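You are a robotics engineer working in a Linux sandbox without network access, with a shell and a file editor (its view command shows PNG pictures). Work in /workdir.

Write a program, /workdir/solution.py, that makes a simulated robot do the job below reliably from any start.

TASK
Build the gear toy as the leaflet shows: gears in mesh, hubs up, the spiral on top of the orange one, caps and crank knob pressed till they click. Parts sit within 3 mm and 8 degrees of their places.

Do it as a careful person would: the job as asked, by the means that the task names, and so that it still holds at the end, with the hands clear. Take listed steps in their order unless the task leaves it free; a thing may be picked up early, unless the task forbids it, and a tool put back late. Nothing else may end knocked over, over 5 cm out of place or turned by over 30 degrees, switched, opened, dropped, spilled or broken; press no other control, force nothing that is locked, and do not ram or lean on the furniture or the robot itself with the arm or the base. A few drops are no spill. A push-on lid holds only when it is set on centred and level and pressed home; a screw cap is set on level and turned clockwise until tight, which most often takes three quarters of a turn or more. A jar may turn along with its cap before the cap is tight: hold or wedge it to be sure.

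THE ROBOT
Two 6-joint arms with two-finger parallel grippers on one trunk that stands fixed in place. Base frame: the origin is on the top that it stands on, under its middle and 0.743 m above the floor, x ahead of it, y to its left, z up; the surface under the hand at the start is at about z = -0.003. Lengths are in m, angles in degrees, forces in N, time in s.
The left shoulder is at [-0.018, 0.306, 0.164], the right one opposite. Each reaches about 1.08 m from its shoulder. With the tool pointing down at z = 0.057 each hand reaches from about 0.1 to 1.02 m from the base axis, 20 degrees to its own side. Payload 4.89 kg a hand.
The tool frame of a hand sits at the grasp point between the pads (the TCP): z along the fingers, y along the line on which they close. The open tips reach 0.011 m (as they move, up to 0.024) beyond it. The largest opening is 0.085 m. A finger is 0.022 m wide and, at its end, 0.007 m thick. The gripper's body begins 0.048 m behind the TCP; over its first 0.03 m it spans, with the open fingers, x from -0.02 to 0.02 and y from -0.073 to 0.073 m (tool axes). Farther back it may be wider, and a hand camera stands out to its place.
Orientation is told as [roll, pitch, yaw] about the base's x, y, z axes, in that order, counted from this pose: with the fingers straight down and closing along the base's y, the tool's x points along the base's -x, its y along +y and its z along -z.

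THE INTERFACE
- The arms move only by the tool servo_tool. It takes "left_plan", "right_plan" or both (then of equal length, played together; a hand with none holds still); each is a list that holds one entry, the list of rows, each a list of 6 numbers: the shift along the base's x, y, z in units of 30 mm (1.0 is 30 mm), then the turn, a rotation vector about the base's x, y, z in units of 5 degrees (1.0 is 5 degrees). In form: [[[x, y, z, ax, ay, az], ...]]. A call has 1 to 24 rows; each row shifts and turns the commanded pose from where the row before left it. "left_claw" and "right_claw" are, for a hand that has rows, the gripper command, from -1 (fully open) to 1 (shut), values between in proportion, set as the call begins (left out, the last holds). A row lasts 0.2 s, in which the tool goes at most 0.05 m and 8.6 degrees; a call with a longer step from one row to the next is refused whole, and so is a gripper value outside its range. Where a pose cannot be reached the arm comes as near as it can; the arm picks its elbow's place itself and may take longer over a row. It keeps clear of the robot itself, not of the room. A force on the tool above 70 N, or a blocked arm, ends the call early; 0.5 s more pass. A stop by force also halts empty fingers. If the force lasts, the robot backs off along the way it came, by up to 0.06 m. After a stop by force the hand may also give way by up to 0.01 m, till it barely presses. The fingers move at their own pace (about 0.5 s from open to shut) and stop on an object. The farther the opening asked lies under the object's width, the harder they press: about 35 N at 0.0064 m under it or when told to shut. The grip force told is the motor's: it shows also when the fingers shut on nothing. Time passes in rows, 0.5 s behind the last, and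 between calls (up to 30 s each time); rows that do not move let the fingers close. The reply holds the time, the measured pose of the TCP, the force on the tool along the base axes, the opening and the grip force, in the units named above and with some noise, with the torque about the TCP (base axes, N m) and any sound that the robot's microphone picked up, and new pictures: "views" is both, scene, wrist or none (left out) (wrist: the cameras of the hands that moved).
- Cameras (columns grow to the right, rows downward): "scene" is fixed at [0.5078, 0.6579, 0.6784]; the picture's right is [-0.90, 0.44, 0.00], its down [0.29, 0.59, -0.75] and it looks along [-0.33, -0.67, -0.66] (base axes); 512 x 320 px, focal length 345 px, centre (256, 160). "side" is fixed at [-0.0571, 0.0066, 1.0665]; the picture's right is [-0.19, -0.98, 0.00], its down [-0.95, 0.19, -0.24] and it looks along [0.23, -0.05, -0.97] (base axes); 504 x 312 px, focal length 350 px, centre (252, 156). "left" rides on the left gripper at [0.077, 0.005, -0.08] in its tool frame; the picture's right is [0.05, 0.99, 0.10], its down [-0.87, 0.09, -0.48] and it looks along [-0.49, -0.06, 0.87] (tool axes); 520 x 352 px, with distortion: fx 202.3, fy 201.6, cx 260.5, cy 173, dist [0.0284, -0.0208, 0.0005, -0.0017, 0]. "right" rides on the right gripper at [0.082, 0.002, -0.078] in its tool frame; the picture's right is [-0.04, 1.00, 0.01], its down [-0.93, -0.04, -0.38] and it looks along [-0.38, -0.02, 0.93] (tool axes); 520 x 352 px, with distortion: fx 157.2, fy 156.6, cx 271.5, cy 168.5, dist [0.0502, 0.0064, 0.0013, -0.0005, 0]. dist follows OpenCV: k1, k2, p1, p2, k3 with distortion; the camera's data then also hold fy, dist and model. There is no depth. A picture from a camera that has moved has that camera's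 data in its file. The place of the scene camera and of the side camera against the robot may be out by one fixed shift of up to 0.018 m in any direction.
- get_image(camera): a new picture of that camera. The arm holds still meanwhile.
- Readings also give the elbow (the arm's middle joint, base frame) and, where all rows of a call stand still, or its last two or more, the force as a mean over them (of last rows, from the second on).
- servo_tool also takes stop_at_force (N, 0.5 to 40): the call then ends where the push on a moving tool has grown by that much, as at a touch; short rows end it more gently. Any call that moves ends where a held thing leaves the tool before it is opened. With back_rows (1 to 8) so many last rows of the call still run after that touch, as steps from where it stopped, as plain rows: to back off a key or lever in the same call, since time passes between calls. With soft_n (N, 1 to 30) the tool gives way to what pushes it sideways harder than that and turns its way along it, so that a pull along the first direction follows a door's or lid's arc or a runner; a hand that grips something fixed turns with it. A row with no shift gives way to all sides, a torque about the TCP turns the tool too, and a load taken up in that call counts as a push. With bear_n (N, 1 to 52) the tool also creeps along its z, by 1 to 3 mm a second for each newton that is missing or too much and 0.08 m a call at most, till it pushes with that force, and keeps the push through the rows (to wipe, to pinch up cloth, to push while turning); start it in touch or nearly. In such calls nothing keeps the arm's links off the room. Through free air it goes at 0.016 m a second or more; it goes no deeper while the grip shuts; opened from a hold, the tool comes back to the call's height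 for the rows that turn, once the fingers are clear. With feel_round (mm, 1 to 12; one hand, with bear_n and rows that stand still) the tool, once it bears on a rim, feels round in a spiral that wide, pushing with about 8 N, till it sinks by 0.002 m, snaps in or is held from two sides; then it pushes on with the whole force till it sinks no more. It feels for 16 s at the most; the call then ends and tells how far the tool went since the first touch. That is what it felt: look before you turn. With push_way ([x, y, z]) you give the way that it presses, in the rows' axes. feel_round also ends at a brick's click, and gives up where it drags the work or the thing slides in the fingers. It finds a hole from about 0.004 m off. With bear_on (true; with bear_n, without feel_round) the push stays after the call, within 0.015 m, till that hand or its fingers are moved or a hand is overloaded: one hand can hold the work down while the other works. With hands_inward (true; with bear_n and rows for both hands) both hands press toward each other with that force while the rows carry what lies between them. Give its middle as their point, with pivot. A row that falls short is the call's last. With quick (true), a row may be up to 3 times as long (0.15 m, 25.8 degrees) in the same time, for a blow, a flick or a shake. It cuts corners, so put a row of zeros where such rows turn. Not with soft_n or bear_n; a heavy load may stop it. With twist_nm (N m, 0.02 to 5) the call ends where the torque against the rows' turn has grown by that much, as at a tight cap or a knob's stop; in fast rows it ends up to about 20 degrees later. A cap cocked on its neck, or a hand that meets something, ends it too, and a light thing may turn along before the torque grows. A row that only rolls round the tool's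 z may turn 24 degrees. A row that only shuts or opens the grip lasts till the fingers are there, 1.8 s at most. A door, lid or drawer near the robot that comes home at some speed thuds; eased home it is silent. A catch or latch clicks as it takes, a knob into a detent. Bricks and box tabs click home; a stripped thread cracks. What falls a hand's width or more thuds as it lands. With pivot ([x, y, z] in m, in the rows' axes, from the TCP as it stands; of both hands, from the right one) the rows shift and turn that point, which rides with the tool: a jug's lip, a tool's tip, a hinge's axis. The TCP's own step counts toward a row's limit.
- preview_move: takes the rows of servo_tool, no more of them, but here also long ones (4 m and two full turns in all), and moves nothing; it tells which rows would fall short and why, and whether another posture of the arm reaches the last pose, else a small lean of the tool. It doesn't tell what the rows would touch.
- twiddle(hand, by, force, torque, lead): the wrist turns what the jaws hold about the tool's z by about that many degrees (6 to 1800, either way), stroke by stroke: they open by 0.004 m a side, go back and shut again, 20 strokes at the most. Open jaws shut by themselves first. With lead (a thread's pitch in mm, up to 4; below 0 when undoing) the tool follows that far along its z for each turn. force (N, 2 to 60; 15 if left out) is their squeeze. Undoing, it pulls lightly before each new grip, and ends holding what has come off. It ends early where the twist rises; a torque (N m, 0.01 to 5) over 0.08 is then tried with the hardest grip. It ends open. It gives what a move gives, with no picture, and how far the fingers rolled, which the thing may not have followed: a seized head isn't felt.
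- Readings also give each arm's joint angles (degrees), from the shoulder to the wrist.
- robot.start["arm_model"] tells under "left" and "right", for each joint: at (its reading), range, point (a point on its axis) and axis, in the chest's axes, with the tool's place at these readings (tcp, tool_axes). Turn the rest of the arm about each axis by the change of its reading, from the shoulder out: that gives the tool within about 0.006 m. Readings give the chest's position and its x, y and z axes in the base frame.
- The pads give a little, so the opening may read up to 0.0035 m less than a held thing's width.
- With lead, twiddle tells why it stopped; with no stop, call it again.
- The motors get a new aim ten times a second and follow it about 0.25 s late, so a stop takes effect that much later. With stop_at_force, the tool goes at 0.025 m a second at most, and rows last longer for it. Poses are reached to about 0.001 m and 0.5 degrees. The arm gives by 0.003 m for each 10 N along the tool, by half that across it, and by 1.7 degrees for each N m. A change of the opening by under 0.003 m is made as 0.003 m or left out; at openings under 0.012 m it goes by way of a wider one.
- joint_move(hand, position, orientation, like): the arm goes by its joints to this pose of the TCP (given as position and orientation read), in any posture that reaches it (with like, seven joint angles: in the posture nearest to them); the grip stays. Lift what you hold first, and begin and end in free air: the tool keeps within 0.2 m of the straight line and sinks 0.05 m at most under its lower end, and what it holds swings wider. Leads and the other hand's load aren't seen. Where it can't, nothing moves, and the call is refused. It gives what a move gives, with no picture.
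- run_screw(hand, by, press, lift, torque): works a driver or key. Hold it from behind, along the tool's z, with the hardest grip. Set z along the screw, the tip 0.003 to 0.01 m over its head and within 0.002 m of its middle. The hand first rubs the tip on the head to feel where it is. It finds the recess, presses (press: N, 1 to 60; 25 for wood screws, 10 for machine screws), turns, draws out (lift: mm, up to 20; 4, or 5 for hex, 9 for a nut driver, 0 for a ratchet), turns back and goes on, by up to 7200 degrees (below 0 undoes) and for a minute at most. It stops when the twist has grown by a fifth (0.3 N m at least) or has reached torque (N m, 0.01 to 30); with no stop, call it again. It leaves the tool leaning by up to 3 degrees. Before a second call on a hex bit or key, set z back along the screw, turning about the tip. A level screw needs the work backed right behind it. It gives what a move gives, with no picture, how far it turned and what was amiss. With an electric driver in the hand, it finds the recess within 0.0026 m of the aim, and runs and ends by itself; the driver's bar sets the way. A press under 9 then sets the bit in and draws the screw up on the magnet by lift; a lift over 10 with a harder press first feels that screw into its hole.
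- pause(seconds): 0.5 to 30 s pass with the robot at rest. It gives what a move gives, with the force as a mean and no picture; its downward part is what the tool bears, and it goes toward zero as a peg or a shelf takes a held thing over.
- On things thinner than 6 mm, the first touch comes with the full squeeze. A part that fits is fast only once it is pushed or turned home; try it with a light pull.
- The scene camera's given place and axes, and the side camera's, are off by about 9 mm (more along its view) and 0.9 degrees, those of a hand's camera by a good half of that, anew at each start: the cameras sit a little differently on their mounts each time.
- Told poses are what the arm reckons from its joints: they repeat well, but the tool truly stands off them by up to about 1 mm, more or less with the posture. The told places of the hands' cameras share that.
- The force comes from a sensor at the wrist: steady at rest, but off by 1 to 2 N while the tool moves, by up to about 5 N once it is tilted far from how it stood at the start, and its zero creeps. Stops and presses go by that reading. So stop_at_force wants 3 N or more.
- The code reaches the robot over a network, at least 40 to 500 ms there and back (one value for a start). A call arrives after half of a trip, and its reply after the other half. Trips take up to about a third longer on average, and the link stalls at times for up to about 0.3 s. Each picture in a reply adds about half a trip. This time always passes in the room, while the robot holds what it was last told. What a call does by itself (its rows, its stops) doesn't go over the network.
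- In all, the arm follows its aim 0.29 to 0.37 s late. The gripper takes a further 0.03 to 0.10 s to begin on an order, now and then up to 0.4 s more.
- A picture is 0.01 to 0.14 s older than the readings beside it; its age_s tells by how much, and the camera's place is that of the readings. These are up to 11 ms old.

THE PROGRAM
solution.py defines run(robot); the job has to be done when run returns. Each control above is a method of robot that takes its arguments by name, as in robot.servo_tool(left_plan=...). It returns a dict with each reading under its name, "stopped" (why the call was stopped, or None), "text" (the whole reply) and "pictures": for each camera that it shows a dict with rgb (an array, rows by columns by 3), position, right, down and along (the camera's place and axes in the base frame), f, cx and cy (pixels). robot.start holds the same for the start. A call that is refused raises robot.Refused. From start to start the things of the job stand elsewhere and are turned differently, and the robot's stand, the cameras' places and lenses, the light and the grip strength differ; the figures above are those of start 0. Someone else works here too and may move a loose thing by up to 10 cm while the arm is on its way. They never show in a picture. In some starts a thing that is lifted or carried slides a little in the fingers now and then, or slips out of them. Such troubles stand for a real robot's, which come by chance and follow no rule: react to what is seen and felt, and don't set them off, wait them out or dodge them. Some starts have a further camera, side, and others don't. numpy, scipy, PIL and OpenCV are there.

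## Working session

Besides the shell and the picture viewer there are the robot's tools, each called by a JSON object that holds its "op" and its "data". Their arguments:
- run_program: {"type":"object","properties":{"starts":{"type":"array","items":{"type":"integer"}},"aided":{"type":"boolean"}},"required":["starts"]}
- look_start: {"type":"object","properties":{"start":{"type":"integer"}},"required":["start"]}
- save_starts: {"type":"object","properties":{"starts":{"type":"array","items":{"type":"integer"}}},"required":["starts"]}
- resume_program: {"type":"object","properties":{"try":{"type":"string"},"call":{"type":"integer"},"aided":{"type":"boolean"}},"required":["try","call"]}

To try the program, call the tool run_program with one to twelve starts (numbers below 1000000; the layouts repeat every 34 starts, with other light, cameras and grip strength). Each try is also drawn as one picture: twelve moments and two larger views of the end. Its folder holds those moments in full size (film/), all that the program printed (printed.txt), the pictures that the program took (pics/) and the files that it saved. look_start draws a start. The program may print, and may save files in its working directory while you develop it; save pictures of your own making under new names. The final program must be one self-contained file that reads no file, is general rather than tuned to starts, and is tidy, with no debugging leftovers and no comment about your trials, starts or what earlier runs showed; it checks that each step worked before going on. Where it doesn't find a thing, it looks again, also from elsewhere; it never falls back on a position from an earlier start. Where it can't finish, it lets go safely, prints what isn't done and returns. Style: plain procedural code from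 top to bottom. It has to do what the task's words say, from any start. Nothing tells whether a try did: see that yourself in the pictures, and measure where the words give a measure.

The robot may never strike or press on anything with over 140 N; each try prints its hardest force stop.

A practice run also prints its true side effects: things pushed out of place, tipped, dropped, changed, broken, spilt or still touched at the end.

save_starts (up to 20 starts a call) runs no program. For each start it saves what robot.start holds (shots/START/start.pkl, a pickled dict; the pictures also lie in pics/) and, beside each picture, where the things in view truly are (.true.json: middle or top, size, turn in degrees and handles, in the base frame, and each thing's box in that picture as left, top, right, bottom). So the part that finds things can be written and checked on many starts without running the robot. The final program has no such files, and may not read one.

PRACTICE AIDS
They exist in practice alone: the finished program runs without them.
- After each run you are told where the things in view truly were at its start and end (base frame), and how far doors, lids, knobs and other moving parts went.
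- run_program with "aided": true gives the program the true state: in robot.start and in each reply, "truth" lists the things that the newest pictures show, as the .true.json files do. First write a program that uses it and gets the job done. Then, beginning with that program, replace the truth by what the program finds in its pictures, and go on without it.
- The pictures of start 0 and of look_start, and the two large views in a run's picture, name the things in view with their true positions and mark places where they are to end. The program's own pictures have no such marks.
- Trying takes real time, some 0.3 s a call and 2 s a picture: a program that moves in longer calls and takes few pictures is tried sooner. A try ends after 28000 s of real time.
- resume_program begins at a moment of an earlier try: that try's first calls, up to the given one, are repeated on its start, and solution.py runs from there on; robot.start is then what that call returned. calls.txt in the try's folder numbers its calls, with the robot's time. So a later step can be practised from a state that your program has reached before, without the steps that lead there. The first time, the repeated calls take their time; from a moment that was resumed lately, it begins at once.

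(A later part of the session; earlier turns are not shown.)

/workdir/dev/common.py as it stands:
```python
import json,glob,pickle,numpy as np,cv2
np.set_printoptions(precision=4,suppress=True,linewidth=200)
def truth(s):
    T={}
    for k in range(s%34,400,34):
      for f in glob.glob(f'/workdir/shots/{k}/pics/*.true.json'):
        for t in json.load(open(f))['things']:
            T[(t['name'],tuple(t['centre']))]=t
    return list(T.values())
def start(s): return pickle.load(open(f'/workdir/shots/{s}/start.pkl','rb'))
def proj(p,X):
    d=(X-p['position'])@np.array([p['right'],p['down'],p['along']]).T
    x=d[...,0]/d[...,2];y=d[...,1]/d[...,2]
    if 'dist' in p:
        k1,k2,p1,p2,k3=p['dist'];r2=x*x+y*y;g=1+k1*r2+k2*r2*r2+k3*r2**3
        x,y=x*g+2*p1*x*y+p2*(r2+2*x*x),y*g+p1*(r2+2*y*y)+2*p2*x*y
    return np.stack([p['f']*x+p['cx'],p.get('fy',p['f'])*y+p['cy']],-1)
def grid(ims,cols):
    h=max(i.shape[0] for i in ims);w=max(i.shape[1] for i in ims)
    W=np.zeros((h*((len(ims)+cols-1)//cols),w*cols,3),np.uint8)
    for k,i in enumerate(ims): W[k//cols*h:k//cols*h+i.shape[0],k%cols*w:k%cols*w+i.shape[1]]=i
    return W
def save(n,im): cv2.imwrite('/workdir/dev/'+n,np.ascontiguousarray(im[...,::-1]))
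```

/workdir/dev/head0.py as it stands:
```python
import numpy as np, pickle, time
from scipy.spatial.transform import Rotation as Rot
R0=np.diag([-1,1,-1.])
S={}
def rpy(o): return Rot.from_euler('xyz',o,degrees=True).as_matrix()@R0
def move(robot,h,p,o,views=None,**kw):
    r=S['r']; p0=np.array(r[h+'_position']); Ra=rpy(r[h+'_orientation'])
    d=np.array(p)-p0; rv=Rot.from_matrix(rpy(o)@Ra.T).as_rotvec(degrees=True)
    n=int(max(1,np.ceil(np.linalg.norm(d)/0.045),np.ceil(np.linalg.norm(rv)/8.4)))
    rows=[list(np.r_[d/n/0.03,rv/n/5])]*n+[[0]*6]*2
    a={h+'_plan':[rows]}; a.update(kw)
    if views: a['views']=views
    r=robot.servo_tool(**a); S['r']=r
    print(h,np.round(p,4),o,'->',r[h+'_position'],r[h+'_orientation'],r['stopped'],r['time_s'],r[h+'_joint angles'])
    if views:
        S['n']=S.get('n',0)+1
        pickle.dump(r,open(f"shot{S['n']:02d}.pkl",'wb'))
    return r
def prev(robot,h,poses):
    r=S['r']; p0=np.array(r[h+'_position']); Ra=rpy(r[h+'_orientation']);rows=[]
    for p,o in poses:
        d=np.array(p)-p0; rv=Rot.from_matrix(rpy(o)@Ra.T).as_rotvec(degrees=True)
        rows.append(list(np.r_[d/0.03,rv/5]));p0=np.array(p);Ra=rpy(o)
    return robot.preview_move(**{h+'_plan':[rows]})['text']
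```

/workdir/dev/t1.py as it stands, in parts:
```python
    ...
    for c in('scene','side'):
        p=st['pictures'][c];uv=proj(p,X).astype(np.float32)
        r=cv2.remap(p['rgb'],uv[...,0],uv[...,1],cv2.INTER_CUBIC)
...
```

View /workdir/dev/a.png

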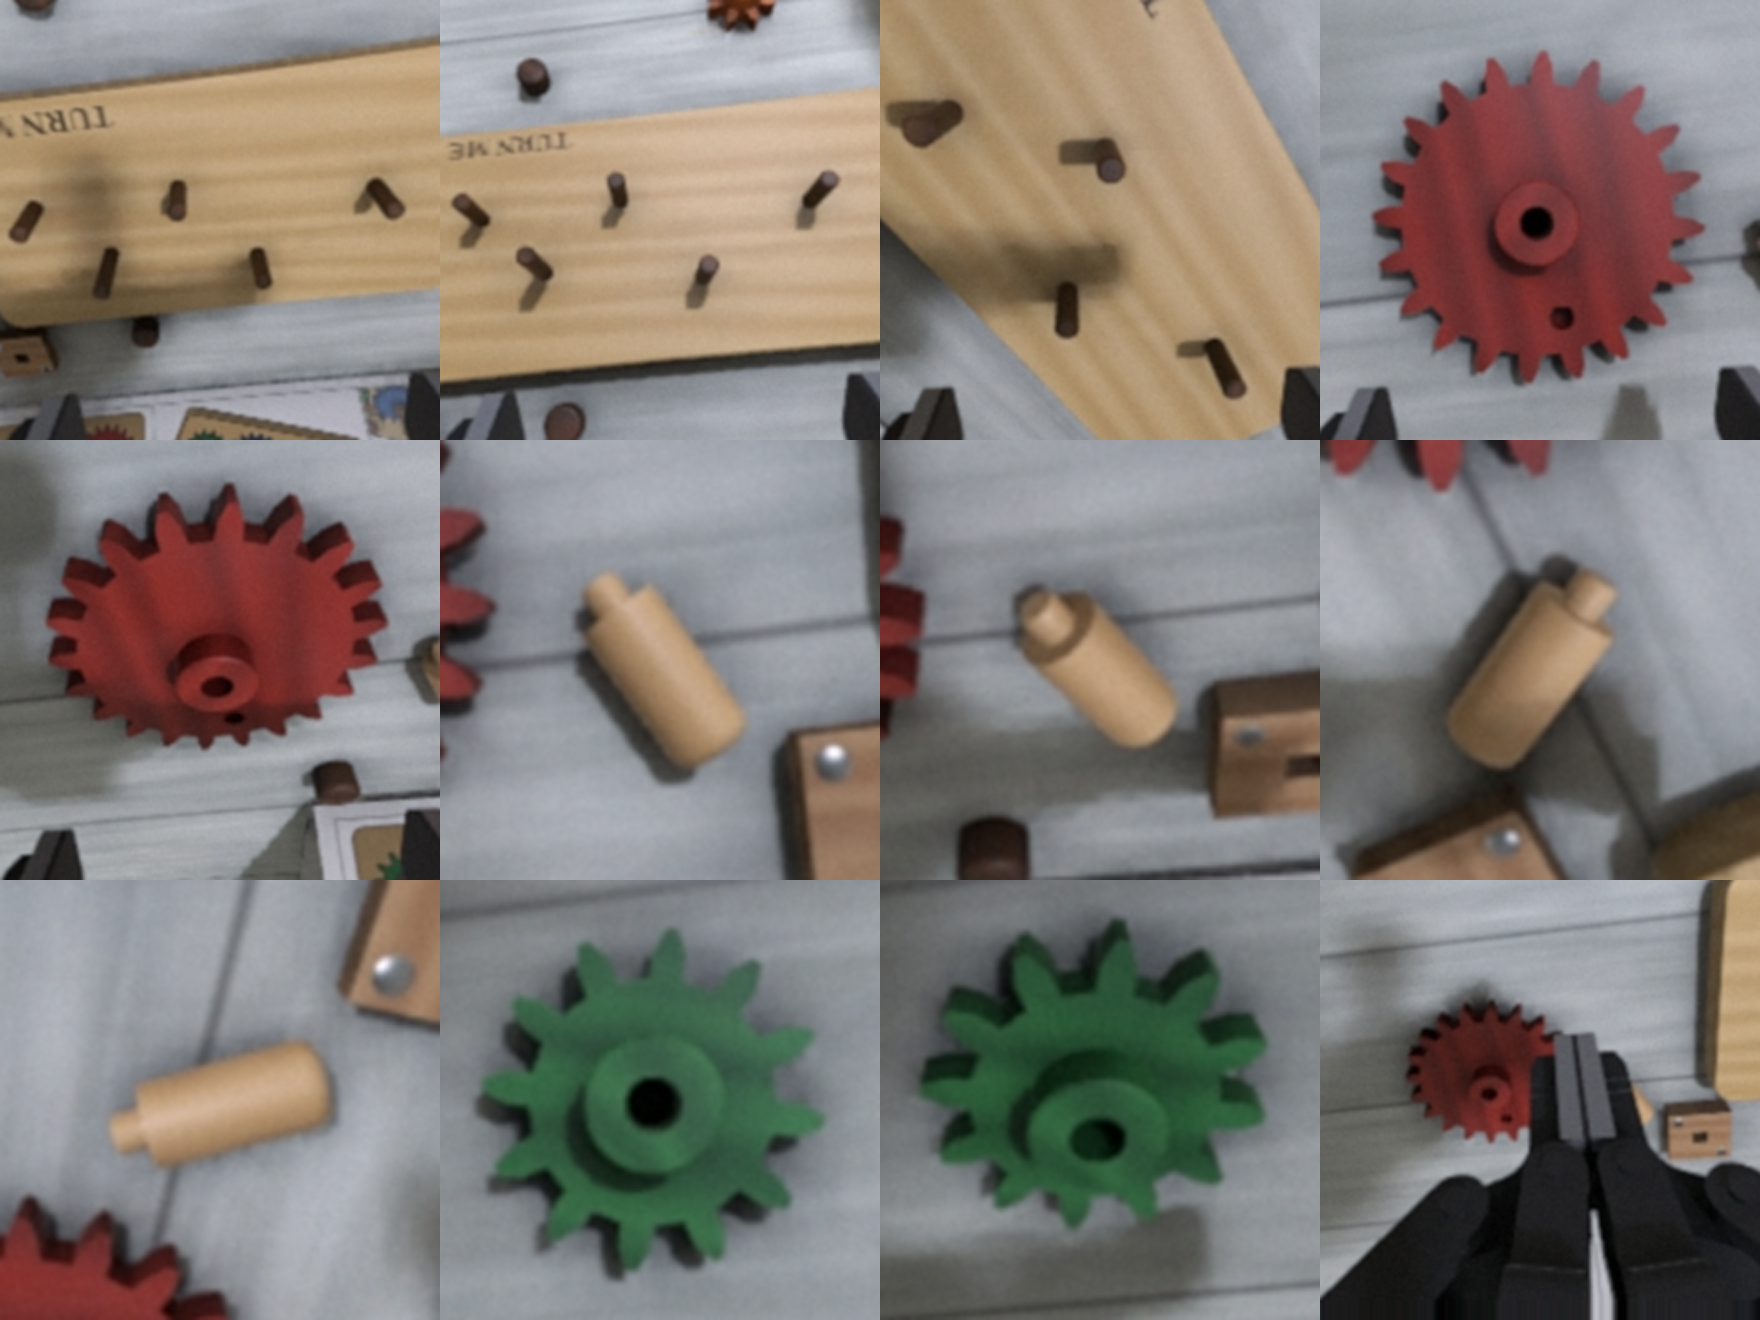

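```bash
cd /workdir; cat dev/head0.py dev/kin.py - > solution.py <<'E'
def run(robot):
    S['r']=robot.start
    h='right'
    print(robot.start['right_position'])
    move(robot,h,[0.35,-0.2,0.14],[0,0,0])
    def series(name,steps,**kw):
        o=[];p0=np.array(S['r']['right_position'])
        for d in steps:
            rows=[list(np.array(x[:3])/30)+list(np.array(x[3:]+[0]*(6-len(x)))/5) for x in d]
            r=robot.servo_tool(right_plan=[rows],**kw);S['r']=r
            o.append(list((np.array(r['right_position'])-p0)*1000)+r['right_orientation'])
        print(name,p0)
        for k,c in zip('xyzrpw',np.array(o).T): print('  ',k,' '.join('%4.1f'%v for v in c))
    series('x .2',[[[.2,0,0]]]*20+[[[-.2,0,0]]]*20)
    series('x .2 slow',[[[.2,0,0]]]*12+[[[-.2,0,0]]]*12,stop_at_force=10)
    series('y .2 updown',[[[0,.2,5],[0,0,-5]]]*20)
    series('y .2 updown slow',[[[0,.2,3],[0,0,-3]]]*20,stop_at_force=10)
    series('0 updown',[[[0,0,5],[0,0,-5]]]*12)
    series('pitch .1',[[[0,0,0,0,.1,0]]]*15+[[[0,0,0,0,-.1,0]]]*15)
    series('yaw .1',[[[0,0,0,0,0,.1]]]*15)
    series('x 10.2 -10',[[[10.2,0,0]],[[-10,0,0]]]*10)
    series('x .2 soft',[[[.2,0,0]]]*12,soft_n=10)
E
```

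```text
(no output)
```

{"op": "run_program", "data": {"starts": [24], "aided": true}}

```text
start 24: the program ran to its end; ended at 180 s after 194 calls; force stops 0; side effects: none; picture: runs/008_start24/film.png
truly, at the start (base frame, m): gear board middle [0.317, 0.032, 0.024], turned -88.0 degrees; red gear middle [0.378, -0.248, 0.005], turned 11.0 degrees; yellow gear middle [0.411, 0.419, 0.005], turned -174.0 degrees; blue gear middle [0.147, 0.303, 0.005], turned 176.0 degrees; orange gear middle [0.153, 0.1, 0.005], turned 19.0 degrees; green gear middle [0.335, -0.403, 0.005], turned 79.0 degrees; spiral disc middle [0.065, -0.275, -0.001], turned -6.0 degrees; axle cap middle [0.473, -0.194, 0.002], turned 141.0 degrees; axle cap middle [0.364, 0.31, 0.002], turned -108.0 degrees; axle cap middle [0.42, -0.024, 0.002], turned -15.0 degrees; axle cap middle [0.201, -0.043, 0.002], turned 79.0 degrees; axle cap middle [0.212, -0.198, 0.002], turned 130.0 degrees; crank knob middle [0.398, -0.164, 0.003], turned 32.0 degrees; gear toy leaflet middle [0.593, 0.03, 0.137], turned -87.0 degrees
truly, at the end (base frame, m): gear board middle [0.317, 0.032, 0.024], turned -88.0 degrees; red gear middle [0.378, -0.248, 0.005], turned 11.0 degrees; yellow gear middle [0.411, 0.419, 0.005], turned -174.0 degrees; blue gear middle [0.147, 0.303, 0.005], turned 176.0 degrees; orange gear middle [0.153, 0.1, 0.005], turned 19.0 degrees; green gear middle [0.335, -0.403, 0.005], turned 79.0 degrees; spiral disc middle [0.065, -0.275, -0.001], turned -6.0 degrees; axle cap middle [0.473, -0.194, 0.002], turned 141.0 degrees; axle cap middle [0.364, 0.31, 0.002], turned -108.0 degrees; axle cap middle [0.42, -0.024, 0.002], turned -15.0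 degrees; axle cap middle [0.201, -0.043, 0.002], turned 79.0 degrees; axle cap middle [0.212, -0.198, 0.002], turned 130.0 degrees; crank knob middle [0.398, -0.164, 0.003], turned 32.0 degrees; gear toy leaflet middle [0.593, 0.03, 0.137], turned -87.0 degrees
0.0  0.0  0.0  0.1  0.1  0.1  0.1  0.3  0.2  0.2  0.2  0.2  0.0  0.1  0.1  0.1  0.1  0.1  0.0  0.0  0.0  0.0 -0.1 -0.1
   y  0.0  0.0  0.0  0.0  0.0  0.0  0.0  0.0  0.0  0.0  0.0  0.0  0.0  0.0  0.0  0.0  0.0  0.0  0.0  0.0  0.0  0.0  0.0  0.0  0.0  0.0  0.0  0.0  0.0  0.0
   z  0.0  0.0  0.0 -0.1  0.0  0.0  0.0  0.0 -0.1  0.0  0.0  0.0  0.0  0.0 -0.1 -0.1 -0.1 -0.1 -0.1 -0.1 -0.1 -0.1 -0.1 -0.1 -0.1 -0.1 -0.1 -0.1 -0.1 -0.2
   r  0.0  0.0  0.0  0.0  0.0  0.0  0.0  0.0  0.1  0.1  0.1  0.1  0.1  0.1  0.1  0.1  0.1  0.1  0.1  0.1  0.1  0.1  0.1  0.1  0.1  0.1  0.1  0.1  0.0  0.0
   p  0.0  0.0  0.0  0.5  0.5  0.5  0.5  0.5  1.0  1.0  1.0  1.0  1.0  1.5  1.5  1.5  1.5  1.5  1.0  1.0  1.0  1.0  1.0  0.5  0.5  0.5  0.5  0.5  0.0  0.0
   w  0.0  0.0  0.0  0.0  0.0  0.0  0.0  0.0  0.0  0.0  0.0  0.0  0.0  0.0  0.0  0.0  0.0  0.0  0.0  0.0  0.0  0.0  0.0  0.0  0.0  0.0  0.0  0.0  0.0  0.0
yaw .1 [ 0.3493 -0.1923  0.1398]
   x  0.0  0.0  0.0  0.0  0.0  0.0  0.0  0.0  0.0  0.0  0.0  0.0  0.0  0.0  0.0
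   y  0.0  0.0  0.0  0.0  0.0  0.0  0.0  0.0  0.0  0.0  0.0  0.0  0.0  0.0  0.0
   z  0.0  0.0  0.1  0.0  0.0  0.0  0.0  0.0  0.0  0.0  0.0  0.0  0.0  0.0  0.0
   r  0.0  0.0  0.0  0.0  0.0  0.0  0.0  0.0  0.0  0.0  0.0  0.0  0.0  0.0  0.0
   p  0.0  0.0  0.0  0.0  0.0  0.0  0.0  0.0  0.0  0.0  0.0  0.0  0.0  0.0  0.0
   w  0.0  0.0  0.0  0.5  0.5  0.5  0.5  0.5  1.0  1.0  1.0  1.0  1.0  1.5  1.5
x 10.2 -10 [ 0.3493 -0.1923  0.1398]
   x 10.5  1.1 10.2  0.9 10.8  1.3 11.2  1.4 11.1  1.5 11.8  1.4 11.9  1.7 12.0  2.3 12.2  2.3 12.4  2.2
   y  0.4 -0.1  0.6 -0.1  0.5 -0.2  0.3  0.2  0.3  0.0  0.2 -0.1  0.1 -0.3 -0.2 -0.2  0.5  0.1  0.4  0.1
   z  0.0  0.1 -0.1 -0.1 -0.2 -0.3 -0.1 -0.4  0.3 -0.1 -0.3 -0.7 -0.3 -0.5  0.5 -0.3 -0.3 -0.5 -0.3 -0.4
   r  0.0  0.0  0.0  0.0  0.0  0.0  0.0  0.0  0.0  0.0  0.0  0.0  0.0  0.0  0.0  0.0  0.0  0.0  0.0  0.0
   p  0.1  0.0  0.1  0.0  0.1  0.0  0.1  0.0  0.0  0.0  0.1  0.0  0.1  0.0  0.0  0.0  0.0  0.0  0.1  0.0
   w  1.5  1.5  1.5  1.5  1.5  1.5  1.5  1.5  1.5  1.5  1.5  1.5  1.5  1.5  1.5  1.5  1.5  1.5  1.5  1.5
x .2 soft [ 0.3515 -0.1922  0.1394]
   x -0.1 -0.1  1.0  1.0  1.0  1.0  1.0  1.8  1.8  1.8  1.8  2.7
   y  0.1  0.1  0.0  0.0  0.0  0.0  0.0  0.0  0.1  0.1  0.1 -0.2
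   z  0.0  0.0 -0.1 -0.1 -0.1 -0.1 -0.1  0.7  0.6  0.6  0.6  0.6
   r  0.0  0.0  0.0  0.0  0.0  0.0  0.0  0.0  0.0  0.0  0.0  0.0
   p  0.0  0.0  0.0  0.0  0.0  0.0  0.0  0.0  0.0  0.0  0.0  0.0
   w  1.5  1.5  1.5  1.5  1.5  1.5  1.5  1.5  1.5  1.5  1.5  1.5
```

```bash
cd /workdir; d=$(ls -d runs/* | tail -1); head -52 $d/printed.txt
```

```text
[0.5214, -0.3228, 0.2568]
right [ 0.35 -0.2   0.14] [0, 0, 0] -> [0.3492, -0.2002, 0.1403] [0.0, 0.0, 0.0] None 2.3 [15.6, -14.0, 0.0, 133.7, 119.7, 90.0, 15.6]
x .2 [ 0.3492 -0.2002  0.1403]
   x  0.1  1.0  0.9  0.9  0.9  0.9  2.0  2.0  2.0  2.0  2.0  3.0  2.9  2.9  2.9  2.9  2.9  4.0  3.9  3.9  3.9  3.9  3.9  3.9  3.1  3.2  3.2  3.2  3.2  2.2  2.3  2.3  2.3  1.1  1.1  1.1  1.1  1.1  0.3  0.3
   y -0.1 -0.2 -0.2 -0.2 -0.2 -0.2  0.0  0.0  0.0  0.0  0.0 -0.3 -0.3 -0.3 -0.3 -0.3 -0.3 -0.3 -0.3 -0.3 -0.3 -0.3 -0.3 -0.3  0.0  0.0  0.0  0.0  0.0 -0.2 -0.2 -0.2 -0.2 -0.1 -0.1 -0.2 -0.1 -0.1  0.0  0.0
   z  0.0 -0.2 -0.3 -0.3 -0.3 -0.3 -0.1 -0.2 -0.2 -0.2 -0.2 -0.3 -0.3 -0.3 -0.3 -0.3 -0.3 -0.4 -0.4 -0.4 -0.4 -0.4 -0.4 -0.4 -0.5 -0.5 -0.5 -0.5 -0.5 -0.4 -0.3 -0.3 -0.3 -0.2 -0.1 -0.2 -0.2 -0.2 -0.2 -0.2
   r  0.0  0.0  0.0  0.0  0.0  0.0  0.0  0.0  0.0  0.0  0.0  0.0  0.0  0.0  0.0  0.0  0.0  0.0  0.0  0.0  0.0  0.0  0.0  0.0  0.0  0.0  0.0  0.0  0.0  0.0  0.0  0.0  0.0  0.0  0.0  0.0  0.0  0.0  0.0  0.0
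   p  0.0  0.0  0.0  0.0  0.0  0.0  0.0  0.0  0.0  0.0  0.0  0.0  0.0  0.0  0.0  0.0  0.0  0.0  0.0  0.0  0.0  0.0  0.0  0.0  0.0  0.0  0.0  0.0  0.0  0.0  0.0  0.0  0.0  0.0  0.0  0.0  0.0  0.0  0.0  0.0
   w  0.0  0.0  0.0  0.0  0.0  0.0  0.0  0.0  0.0  0.0  0.0  0.0  0.0  0.0  0.0  0.0  0.0  0.0  0.0  0.0  0.0  0.0  0.0  0.0  0.0  0.0  0.0  0.0  0.0  0.0  0.0  0.0  0.0  0.0  0.0  0.0  0.0  0.0  0.0  0.0
x .2 slow [ 0.3495 -0.2002  0.1401]
   x  0.0  0.0  0.8  0.7  0.7  0.7  0.7  2.0  2.0  2.0  2.0  2.0  2.0  2.0  2.0  2.0  2.0  0.9  1.0  1.0  1.0  1.0  0.0  0.1
   y  0.0  0.0  0.1  0.1  0.1  0.1  0.0 -0.2 -0.2 -0.2 -0.2 -0.2 -0.2 -0.2 -0.2 -0.2 -0.2 -0.1 -0.1 -0.1 -0.1 -0.1 -0.1 -0.1
   z  0.0  0.0 -0.2 -0.2 -0.2 -0.2 -0.2 -0.1 -0.1 -0.1 -0.1 -0.1 -0.1 -0.1 -0.1 -0.1 -0.1  0.1  0.2  0.2  0.2  0.2 -0.4 -0.4
   r  0.0  0.0  0.0  0.0  0.0  0.0  0.0  0.0  0.0  0.0  0.0  0.0  0.0  0.0  0.0  0.0  0.0  0.0  0.0  0.0  0.0  0.0  0.0  0.0
   p  0.0  0.0  0.0  0.0  0.0  0.0  0.0  0.0  0.0  0.0  0.0  0.0  0.0  0.0  0.0  0.0  0.0  0.0  0.0  0.0  0.0  0.0  0.0  0.0
   w  0.0  0.0  0.0  0.0  0.0  0.0  0.0  0.0  0.0  0.0  0.0  0.0  0.0  0.0  0.0  0.0  0.0  0.0  0.0  0.0  0.0  0.0  0.0  0.0
y .2 updown [ 0.3496 -0.2003  0.1397]
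   x  0.0 -0.4 -0.4 -0.4 -0.4 -0.6 -0.5 -0.4 -0.4 -0.4 -0.4  0.0  0.0  0.1  0.1  0.1  0.0  0.0 -0.1 -0.2
   y  0.0  1.2  1.2  1.2  1.2  1.1  2.1  2.1  2.1  2.1  2.2  3.1  3.1  3.1  3.1  3.6  3.7  3.7  3.7  4.7
   z  0.1  0.3  0.0  0.5  0.3 -0.2  0.3  0.4 -0.1  0.2  0.3 -0.1  0.3  0.3  0.4  0.3  0.1  0.6  0.5 -0.1
   r  0.0  0.0  0.0  0.0  0.0  0.0  0.0  0.0  0.0  0.0  0.0  0.0  0.0  0.0  0.0  0.0  0.0  0.0  0.0  0.0
   p  0.0  0.0  0.0  0.0  0.0  0.0  0.0  0.0  0.0  0.0  0.0  0.0  0.0  0.0  0.0  0.0  0.0  0.0  0.0  0.0
   w  0.0  0.0  0.0  0.0  0.0  0.0  0.0  0.0  0.0  0.0  0.0  0.0  0.0  0.0  0.0  0.0  0.0  0.0  0.0  0.0
y .2 updown slow [ 0.3494 -0.1956  0.1396]
   x  0.0  0.0  0.0  0.0  0.0  0.1  0.2  0.1  0.3  0.2  0.3  0.3  0.3  0.3  0.3  0.6  0.6  0.6  0.6  0.6
   y  0.0  0.1  0.1  0.1  0.1  1.0  1.0  1.0  0.9  1.2  2.1  2.1  2.2  2.1  2.2  2.9  2.9  2.9  2.9  2.9
   z -0.1  0.4  0.4  0.2  0.1  0.9  0.6  0.5  0.1  0.7  0.6  0.3  0.1  0.0 -0.1  0.6  0.5  0.1  0.4  0.3
   r  0.0  0.0  0.0  0.0  0.0  0.0  0.0  0.0  0.0  0.0  0.0  0.0  0.0  0.0  0.0  0.0  0.0  0.0  0.0  0.0
   p  0.0  0.0  0.0  0.0  0.0  0.0  0.0  0.0  0.0  0.0  0.0  0.0  0.0  0.0  0.0  0.0  0.0  0.0  0.0  0.0
   w  0.0  0.0  0.0  0.0  0.0  0.0  0.0  0.0  0.0  0.0  0.0  0.0  0.0  0.0  0.0  0.0  0.0  0.0  0.0  0.0
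0 updown [ 0.35   -0.1927  0.1399]
   x  0.0  0.0 -0.1 -0.1 -0.2 -0.5 -0.5 -0.5 -0.6 -0.6 -0.6 -0.6
   y  0.0  0.0  0.0  0.0  0.0  0.1  0.1  0.4  0.3  0.4  0.4  0.4
   z  0.5  0.5  0.4  0.4  0.1 -0.4 -0.3  0.2 -0.3  0.0  0.5  0.1
   r  0.0  0.0  0.0  0.0  0.0  0.0  0.0  0.0  0.0  0.0  0.0  0.0
   p  0.0  0.0  0.0  0.0  0.0  0.0  0.0  0.0  0.0  0.0  0.0  0.0
   w  0.0  0.0  0.0  0.0  0.0  0.0  0.0  0.0  0.0  0.0  0.0  0.0
pitch .1 [ 0.3494 -0.1923  0.14  ]
   x -0.1 -0.1 -0.1  0.0  0.0  0.0  0.0  0.0  0.0  0.1  0.1  0.1  0.1  0.3  0.2  0.2  0.2  0.2  0.0  0.1  0.1  0.1  0.1  0.1  0.0  0.0  0.0  0.0 -0.1 -0.1
   y  0.0  0.0  0.0  0.0  0.0  0.0  0.0  0.0  0.0  0.0  0.0  0.0  0.0  0.0  0.0  0.0  0.0  0.0  0.0  0.0  0.0  0.0  0.0  0.0  0.0  0.0  0.0  0.0  0.0  0.0
   z  0.0  0.0  0.0 -0.1  0.0  0.0  0.0  0.0 -0.1  0.0  0.0  0.0  0.0  0.0 -0.1 -0.1 -0.1 -0.1 -0.1 -0.1 -0.1 -0.1 -0.1 -0.1 -0.1 -0.1 -0.1 -0.1 -0.1 -0.2
   r  0.0  0.0  0.0  0.0  0.0  0.0  0.0  0.0  0.1  0.1  0.1  0.1  0.1  0.1  0.1  0.1  0.1  0.1  0.1  0.1  0.1  0.1  0.1  0.1  0.1  0.1  0.1  0.1  0.0  0.0
   p  0.0  0.0  0.0  0.5  0.5  0.5  0.5  0.5  1.0  1.0  1.0  1.0  1.0  1.5  1.5  1.5  1.5  1.5  1.0  1.0  1.0  1.0  1.0  0.5  0.5  0.5  0.5  0.5  0.0  0.0
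   w  0.0  0.0  0.0  0.0  0.0  0.0  0.0  0.0  0.0  0.0  0.0  0.0  0.0  0.0  0.0  0.0  0.0  0.0  0.0  0.0  0.0  0.0  0.0  0.0  0.0  0.0  0.0  0.0  0.0  0.0
yaw .1 [ 0.3493 -0.1923  0.1398]
   x  0.0  0.0  0.0  0.0  0.0  0.0  0.0  0.0  0.0  0.0  0.0  0.0  0.0  0.0  0.0
   y  0.0  0.0  0.0  0.0  0.0  0.0  0.0  0.0  0.0  0.0  0.0  0.0  0.0  0.0  0.0
   z  0.0  0.0  0.1  0.0  0.0  0.0  0.0  0.0  0.0  0.0  0.0  0.0  0.0  0.0  0.0
   r  0.0  0.0  0.0  0.0  0.0  0.0  0.0  0.0  0.0  0.0  0.0  0.0  0.0  0.0  0.0
   p  0.0  0.0  0.0  0.0  0.0  0.0  0.0  0.0  0.0  0.0  0.0  0.0  0.0  0.0  0.0
   w  0.0  0.0  0.0  0.5  0.5  0.5  0.5  0.5  1.0  1.0  1.0  1.0  1.0  1.5  1.5
x 10.2 -10 [ 0.3493 -0.1923  0.1398]
```

```bash
cd /workdir/dev; cat > geo.py <<'E'
from common import *
from scipy.spatial.transform import Rotation as Rot
from scipy.optimize import least_squares
from scipy import ndimage
def mkview(p,hand):
    return dict(img=p['rgb'].astype(np.float32),K=(p['f'],p.get('fy',p['f']),p['cx'],p['cy']),dist=p['dist'],pos=p['position'],rot=Rot.from_matrix(np.array([p['right'],p['down'],p['along']]).T).as_matrix(),hand=hand)
def cam(v,m): return v['pos']+v['rot']@m[:3],v['rot']@Rot.from_rotvec(m[3:6]).as_matrix()
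def project(v,X,m,off=(0,0)):
    c,R=cam(v,m);d=(X-c)@R;x=d[...,0]/d[...,2];y=d[...,1]/d[...,2]
    k1,k2,p1,p2,k3=v['dist'];r2=x*x+y*y;g=1+k1*r2+k2*r2*r2
    x,y=x*g+2*p1*x*y+p2*(r2+2*x*x),y*g+p1*(r2+2*y*y)+2*p2*x*y
    return np.stack([v['K'][0]*x+v['K'][2]+off[0],v['K'][1]*y+v['K'][3]+off[1]],-1)
def samp(img,uv): return np.stack([ndimage.map_coordinates(img[...,c],[uv[...,1],uv[...,0]],order=1,mode='constant',cval=np.nan) for c in range(3)],-1)
def edges(img,uv,n,reach,w=None):
    t=np.arange(-reach-2,reach+2.01,0.25)
    pr=samp(img,uv[:,None]+t[None,:,None]*n[:,None])
    g=ndimage.gaussian_filter1d(pr,2.8,axis=1,order=1)[:,7:-7]*4;t=t[7:-7]
    g=np.linalg.norm(g,axis=-1) if w is None else -g@w
    ok=np.isfinite(g).all(1);g=np.nan_to_num(g)
    k=g[:,1:-1].argmax(1)+1;i=np.arange(len(k));a,b,c=g[i,k-1],g[i,k],g[i,k+1]
    ok&=(b>=a)&(b>=c)&(b>2)
    return t[k]+0.125*(a-c)/(a-2*b+c-1e-9),b*ok
def ring(r,z,n=32,c=(0,0)):
    a=np.arange(n)*2*np.pi/n;return np.c_[c[0]+r*np.cos(a),c[1]+r*np.sin(a),np.full(n,z)]
def outline(uv,hull,step=2.0):
    idx=cv2.convexHull(uv.astype(np.float32),returnPoints=False)[:,0] if hull else np.arange(len(uv))
    if cv2.contourArea(uv[idx].astype(np.float32),True)<0: idx=idx[::-1]
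    j=np.roll(idx,-1);d=uv[j]-uv[idx];L=np.linalg.norm(d,axis=1)+1e-9;cs=np.r_[0,np.cumsum(L)]
    s=np.arange(step/2,min(cs[-1],3000),step);k=np.searchsorted(cs,s)-1
    return idx[k],j[k],((s-cs[k])/L[k])[:,None],np.c_[d[k,1],-d[k,0]]/L[k,None]
def Rz(a): return Rot.from_euler('z',a).as_matrix()
def fit(views,P,free,model,reaches,show=None):
    """model(P)-> list of (verts,hull,w,occluders idx, filter)"""
    def mnt(P,v): return np.array([P[v['hand'][0]+str(i)] for i in range(6)])
    for reach in reaches:
        obs=[]
        for v in views:
            M=model(P,v);U=[project(v,m[0],mnt(P,v),(P['ox'],P['oy'])) for m in M]
            for k,(X,hull,w,occ) in enumerate(M):
                if w is False: continue
                i,j,t,n=outline(U[k],hull,1.5);uv=project(v,X[i]*(1-t)+X[j]*t,mnt(P,v),(P['ox'],P['oy']))
                d,s=edges(v['img'],uv,n,reach,w)
                for o in occ:
                    H=cv2.convexHull(U[o].astype(np.float32))
                    s=s*np.array([cv2.pointPolygonTest(H,tuple(map(float,q)),True)<-1 for q in uv])
                ok=s>0;obs.append((v,k,i[ok],j[ok],t[ok],n[ok],(uv+d[:,None]*n)[ok],np.minimum(s[ok]/10,1)))
        def res(x,split=False):
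            Q=dict(P);Q.update(zip(free,x));o=[];cache={}
            for v,k,i,j,t,n,uv,w in obs:
                if id(v) not in cache: cache[id(v)]=model(Q,v)
                X=cache[id(v)][k][0];o.append(w*((project(v,X[i]*(1-t)+X[j]*t,mnt(Q,v),(Q['ox'],Q['oy']))-uv)*n).sum(1))
            return o if split else np.concatenate(o)
        s=least_squares(res,[P[k] for k in free],loss='cauchy',f_scale=max(.25,reach/6),x_scale='jac',max_nfev=8)
        P.update(zip(free,s.x))
    print('n',len(s.fun),'mad',np.median(abs(s.fun)).round(3))
    if show:
        ims=[]
        for v in views[:show[1]]:
            pts=np.concatenate([o[6] for o in obs if o[0] is v]);c=np.round(pts.mean(0));w=show[2];z=440/w
            im=cv2.resize(cv2.getRectSubPix(v['img'].astype(np.uint8),(w,w),tuple(c+.5)),(440,440),interpolation=cv2.INTER_CUBIC)
            for X,hull,_,_ in model(P,v):
                U=project(v,X,mnt(P,v),(P['ox'],P['oy']));i,j,t,n=outline(U,hull,1.5)
                for q in U[i]*(1-t)+U[j]*t: cv2.circle(im,tuple(((q-c-.5)*z+219.5).round().astype(int)),0,(0,255,255))
            ims.append(im)
        save(show[0],grid(ims,4))
    return P
def load(run,ks):
    o=[]
    for k in ks:
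        r=pickle.load(open(f'../runs/{run}/shot{k:02d}.pkl','rb'))
        o+=[mkview(p,h) for h,p in r['pictures'].items()]
    return o
WARM=np.array([1,0,-1.]);DARK=-np.ones(3)/2
def rrect(a,b,r,z):
    o=[]
    for k,(sx,sy) in enumerate([(1,1),(-1,1),(-1,-1),(1,-1)]):
        t=np.linspace(0,np.pi/2,6)+k*np.pi/2;o.append(np.c_[sx*(a-r)+r*np.cos(t),sy*(b-r)+r*np.sin(t),np.full(6,z)])
    return np.concatenate(o)
def board(P,v,axles=True):
    d=np.array([P['dx'],P['dy'],P['dz']])*(v['hand']=='left')
    T=lambda X:X@Rz(P['yaw']+P['dw']*(v['hand']=='left')).T+[P['x'],P['y'],P['z']]+d
    o=[(T(rrect(P['a'],P['b'],P['r'],0)),False,WARM,[])]
    if axles:
        for k in range(5):
            c=(P[f'ax{k}'],P[f'ay{k}']);h=P[f'ah{k}']
            o.append((T(np.r_[ring(P['ar'],0,24,c),ring(P['ar'],h-.001,24,c),ring(P['ar']-.001,h,24,c)]),True,DARK,[]))
    return o
E
cat > t2.py <<'E'
from geo import *
V=load('007_start24',range(1,21))
P={h+str(i):0. for h in'lr' for i in range(6)};M=list(P)
P.update(ox=0,oy=0,x=.317,y=.032,z=.0146,yaw=np.radians(-88),a=.1485,b=.0735,r=.012,dx=0,dy=0,dz=0,dw=0)
free=M+'x y z yaw a b r dx dy dz dw'.split()
P=fit(V,P,free,lambda P,v:board(P,v,False),[12,6,3,2]);print({k:round(float(v)*1000,2) for k,v in P.items()})
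P=fit(V,P,free+['ox','oy'],lambda P,v:board(P,v,False),[2]);print({k:round(float(v)*1000,2) for k,v in P.items()})
u,w=np.meshgrid(np.arange(-160,160,.25),np.arange(80,-80,-.25));X=np.stack([u,w,0*u],-1)/1000@Rz(P['yaw']).T+[P['x'],P['y'],P['z']]
I=np.nanmean([samp(v['img'],project(v,X,np.array([P[v['hand'][0]+str(i)] for i in range(6)]),(P['ox'],P['oy']))) for v in V],0)
save('a.png',I.astype(np.uint8))
g=ndimage.gaussian_filter(I.sum(-1),8);m=(g==ndimage.minimum_filter(g,80))&(abs(u)<130)&(abs(w)<50)&(g<250);print(np.c_[u[m],w[m]])
pickle.dump((P,np.c_[u[m],w[m]]),open('P24.pkl','wb'))
E
time python3 t2.py
```

```text
n 9683 mad 0.139
{'l0': 4.91, 'l1': 6.95, 'l2': 6.08, 'l3': -6.98, 'l4': -4.11, 'l5': 11.13, 'r0': -0.44, 'r1': -2.8, 'r2': 0.5, 'r3': -6.31, 'r4': 5.49, 'r5': -1.95, 'ox': 0.0, 'oy': 0.0, 'x': 317.16, 'y': 31.87, 'z': 12.94, 'yaw': -1529.83, 'a': 148.77, 'b': 73.44, 'r': 14.27, 'dx': -0.54, 'dy': 0.17, 'dz': 0.18, 'dw': -4.88}
n 9658 mad 0.134
{'l0': 4.73, 'l1': 6.92, 'l2': 6.09, 'l3': -5.84, 'l4': -4.72, 'l5': 11.72, 'r0': -0.58, 'r1': -2.86, 'r2': 0.48, 'r3': -5.19, 'r4': 4.7, 'r5': -0.58, 'ox': -312.7, 'oy': -330.22, 'x': 317.16, 'y': 31.81, 'z': 12.97, 'yaw': -1531.29, 'a': 148.76, 'b': 73.45, 'r': 14.27, 'dx': -0.54, 'dy': 0.2, 'dz': 0.23, 'dw': -4.03}
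[[-22.25  32.25]
 [ 66.75  20.75]
 [-88.25  -5.5 ]
 [102.75 -15.  ]
 [ 20.   -18.  ]]
real	0m6.413s
user	0m7.555s
sys	0m0.952s
```

View /workdir/dev/a.png

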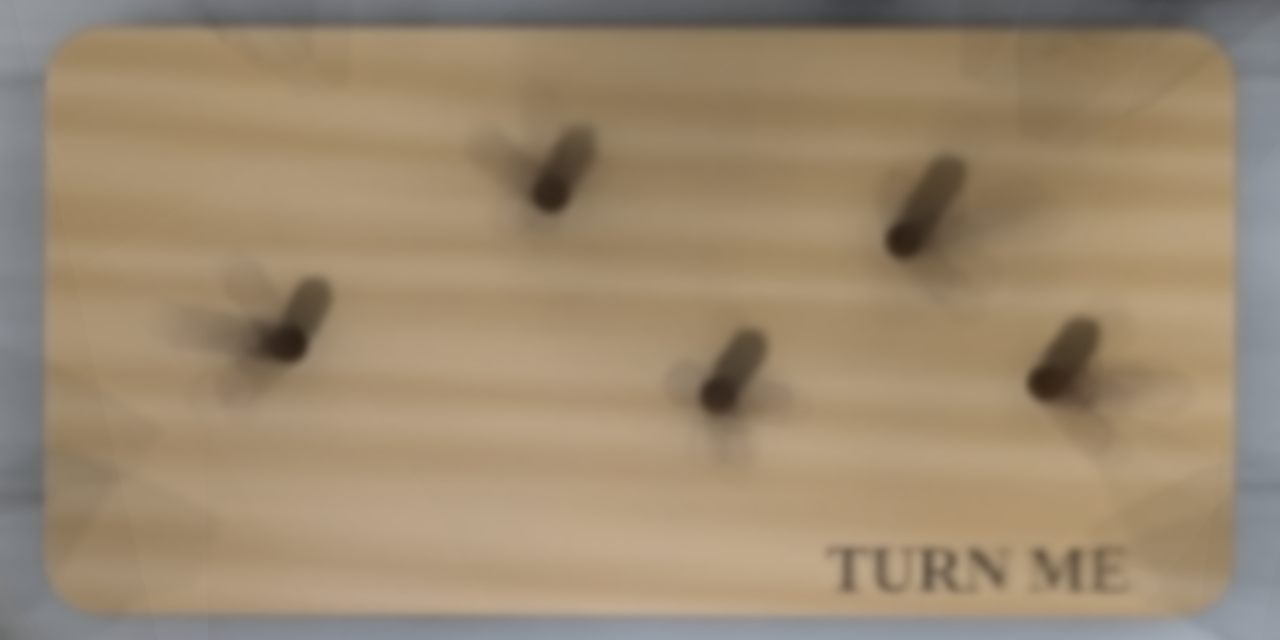

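```bash
cd /workdir/dev; cat > t3.py <<'E'
from geo import *
V=load('007_start24',range(1,21))
P,A=pickle.load(open('P24.pkl','rb'));A=A[A[:,0].argsort()]/1000
M=[h+str(i) for h in'lr' for i in range(6)]
pr=lambda P,f:print({k:round(float(P[k])*1000,2) for k in f})
P.update(ox=-.5,oy=-.5,ar=.0045,bev=.001,z=.014)
for k in range(5): P.update({f'ax{k}':A[k,0],f'ay{k}':A[k,1],f'ah{k}':.039 if k==3 else .031})
def board2(P,v):
    o=board(P,v);o[0]=(o[0][0]-[0,0,P['bev']],)+o[0][1:];return o
free=M+'x y z yaw a b r dx dy dz dw ar bev'.split()+[f'a{c}{k}' for k in range(5) for c in'xyh']
P=fit(V,P,free,board2,[3,2,1.5]);pr(P,free)
A=np.array([[P[f'ax{k}'],P[f'ay{k}']] for k in range(5)]);d=np.diff(A,axis=0);print(np.linalg.norm(d,axis=1),np.degrees(np.arctan2(d[:,1],d[:,0])))
pickle.dump(P,open('P24b.pkl','wb'))
def gearm(N):
    def m(P,v):
        rp=N*.00243
        half=np.array([[rp+P['t0'],P['w0']],[rp-.002,P['w1']],[rp+.001,P['w2']],[rp+P['t3'],P['w3']]])
        half[0,0]=np.sqrt(half[0,0]**2-half[0,1]**2)
        t=np.r_[half*[1,-1],half[::-1]];o=np.concatenate([t@Rz(P['yaw']+k*2*np.pi/N)[:2,:2].T for k in range(N)])
        c=np.array([P['x'],P['y'],0])
        L=[(np.c_[o,np.full(len(o),P['zp'])]+c,False,None,[1]),(ring(P['hr'],P['zh'])+c,False,None,[]),(ring(P['br'],P['zh'])+c,False,DARK,[])]
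        if N==20: L.append((ring(P['kr'],P['zp'],24,(P['kx'],P['ky']))@Rz(P['yaw']).T+c,False,DARK,[1]))
        return L
    return m
G=dict(P,x=.378,y=-.248,yaw=np.radians(11),t0=-.006,w0=.003,w1=.003,w2=.002,t3=.005,w3=.001,zp=.005,zh=.015,hr=.012,br=.005,kr=.004,kx=.031,ky=0)
f='x y yaw t0 w0 w1 w2 t3 w3 zp zh hr br'.split()
G=fit(load('007_start24',range(21,25)),G,f+['kr','kx','ky'],gearm(20),[3,2,1.5,1],('g1.png',4,200));pr(G,f+['kr','kx','ky'])
G.update(x=.335,y=-.403,yaw=np.radians(79))
G=fit(load('007_start24',range(29,33)),G,f,gearm(12),[3,2,1.5,1],('g2.png',4,130));pr(G,f)
def knob(P,v):
    T=lambda X:X[:,[2,0,1]]@Rz(P['yaw']).T+[P['x'],P['y'],P['z']]
    return [(T(np.r_[ring(P['R'],0),ring(P['R'],P['L']-.003),ring(P['R']-.001,P['L']-.001),ring(P['R']-.003,P['L'])]),True,WARM,[1]),(T(np.r_[ring(P['pr'],0),ring(P['pr'],-P['pl']+.0006),ring(P['pr']-.0006,-P['pl'])]),True,WARM,[0])]
K=dict(P,x=.398-.012*.85,y=-.164-.012*.53,z=.003,yaw=np.radians(32),R=.0085,L=.034,pr=.004,pl=.007);f='x y z yaw R L pr pl'.split()
K=fit(load('007_start24',range(25,29)),K,f,knob,[3,2,1.5],('g3.png',4,90));pr(K,f)
save('a.png',grid([cv2.imread(f'g{k}.png')[...,::-1] for k in(1,2,3)],1))
E
time python3 t3.py
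```

```text
n 13171 mad 0.138
{'l0': 4.82, 'l1': 6.95, 'l2': 6.14, 'l3': -5.1, 'l4': -5.54, 'l5': 11.19, 'r0': -0.69, 'r1': -2.87, 'r2': 0.44, 'r3': -4.63, 'r4': 4.35, 'r5': 0.11, 'x': 317.17, 'y': 31.78, 'z': 14.46, 'yaw': -1531.88, 'a': 148.75, 'b': 73.43, 'r': 14.27, 'dx': -0.54, 'dy': 0.22, 'dz': 0.19, 'dw': -3.21, 'ar': 4.7, 'bev': 1.4, 'ax0': -87.35, 'ay0': -5.9, 'ah0': 29.1, 'ax1': -22.29, 'ay1': 31.55, 'ah1': 29.62, 'ax2': 19.45, 'ay2': -18.32, 'ah2': 29.64, 'ax3': 65.54, 'ay3': 20.33, 'ah3': 38.5, 'ax4': 101.0, 'ay4': -15.14, 'ah4': 29.37}
[0.0751 0.065  0.0601 0.0502] [ 29.9272 -50.0723  39.985  -45.009 ]
n 2706 mad 0.186
{'x': 377.65, 'y': -248.93, 'yaw': 203.43, 't0': -4.47, 'w0': 3.84, 'w1': 3.46, 'w2': 2.97, 't3': 4.83, 'w3': 1.07, 'zp': 4.2, 'zh': 15.15, 'hr': 12.51, 'br': 5.04, 'kr': 3.89, 'kx': 32.68, 'ky': -0.03}
n 1673 mad 0.229
{'x': 334.43, 'y': -403.7, 'yaw': 1387.51, 't0': -4.82, 'w0': 3.46, 'w1': 3.33, 'w2': 2.85, 't3': 4.45, 'w3': 1.02, 'zp': 4.35, 'zh': 14.81, 'hr': 12.75, 'br': 4.98}
n 333 mad 0.328
{'x': 387.8, 'y': -170.36, 'z': 3.0, 'yaw': 558.51, 'R': 8.5, 'L': 34.0, 'pr': 4.0, 'pl': 7.0}
real	0m15.548s
user	0m19.476s
sys	0m0.212s
```

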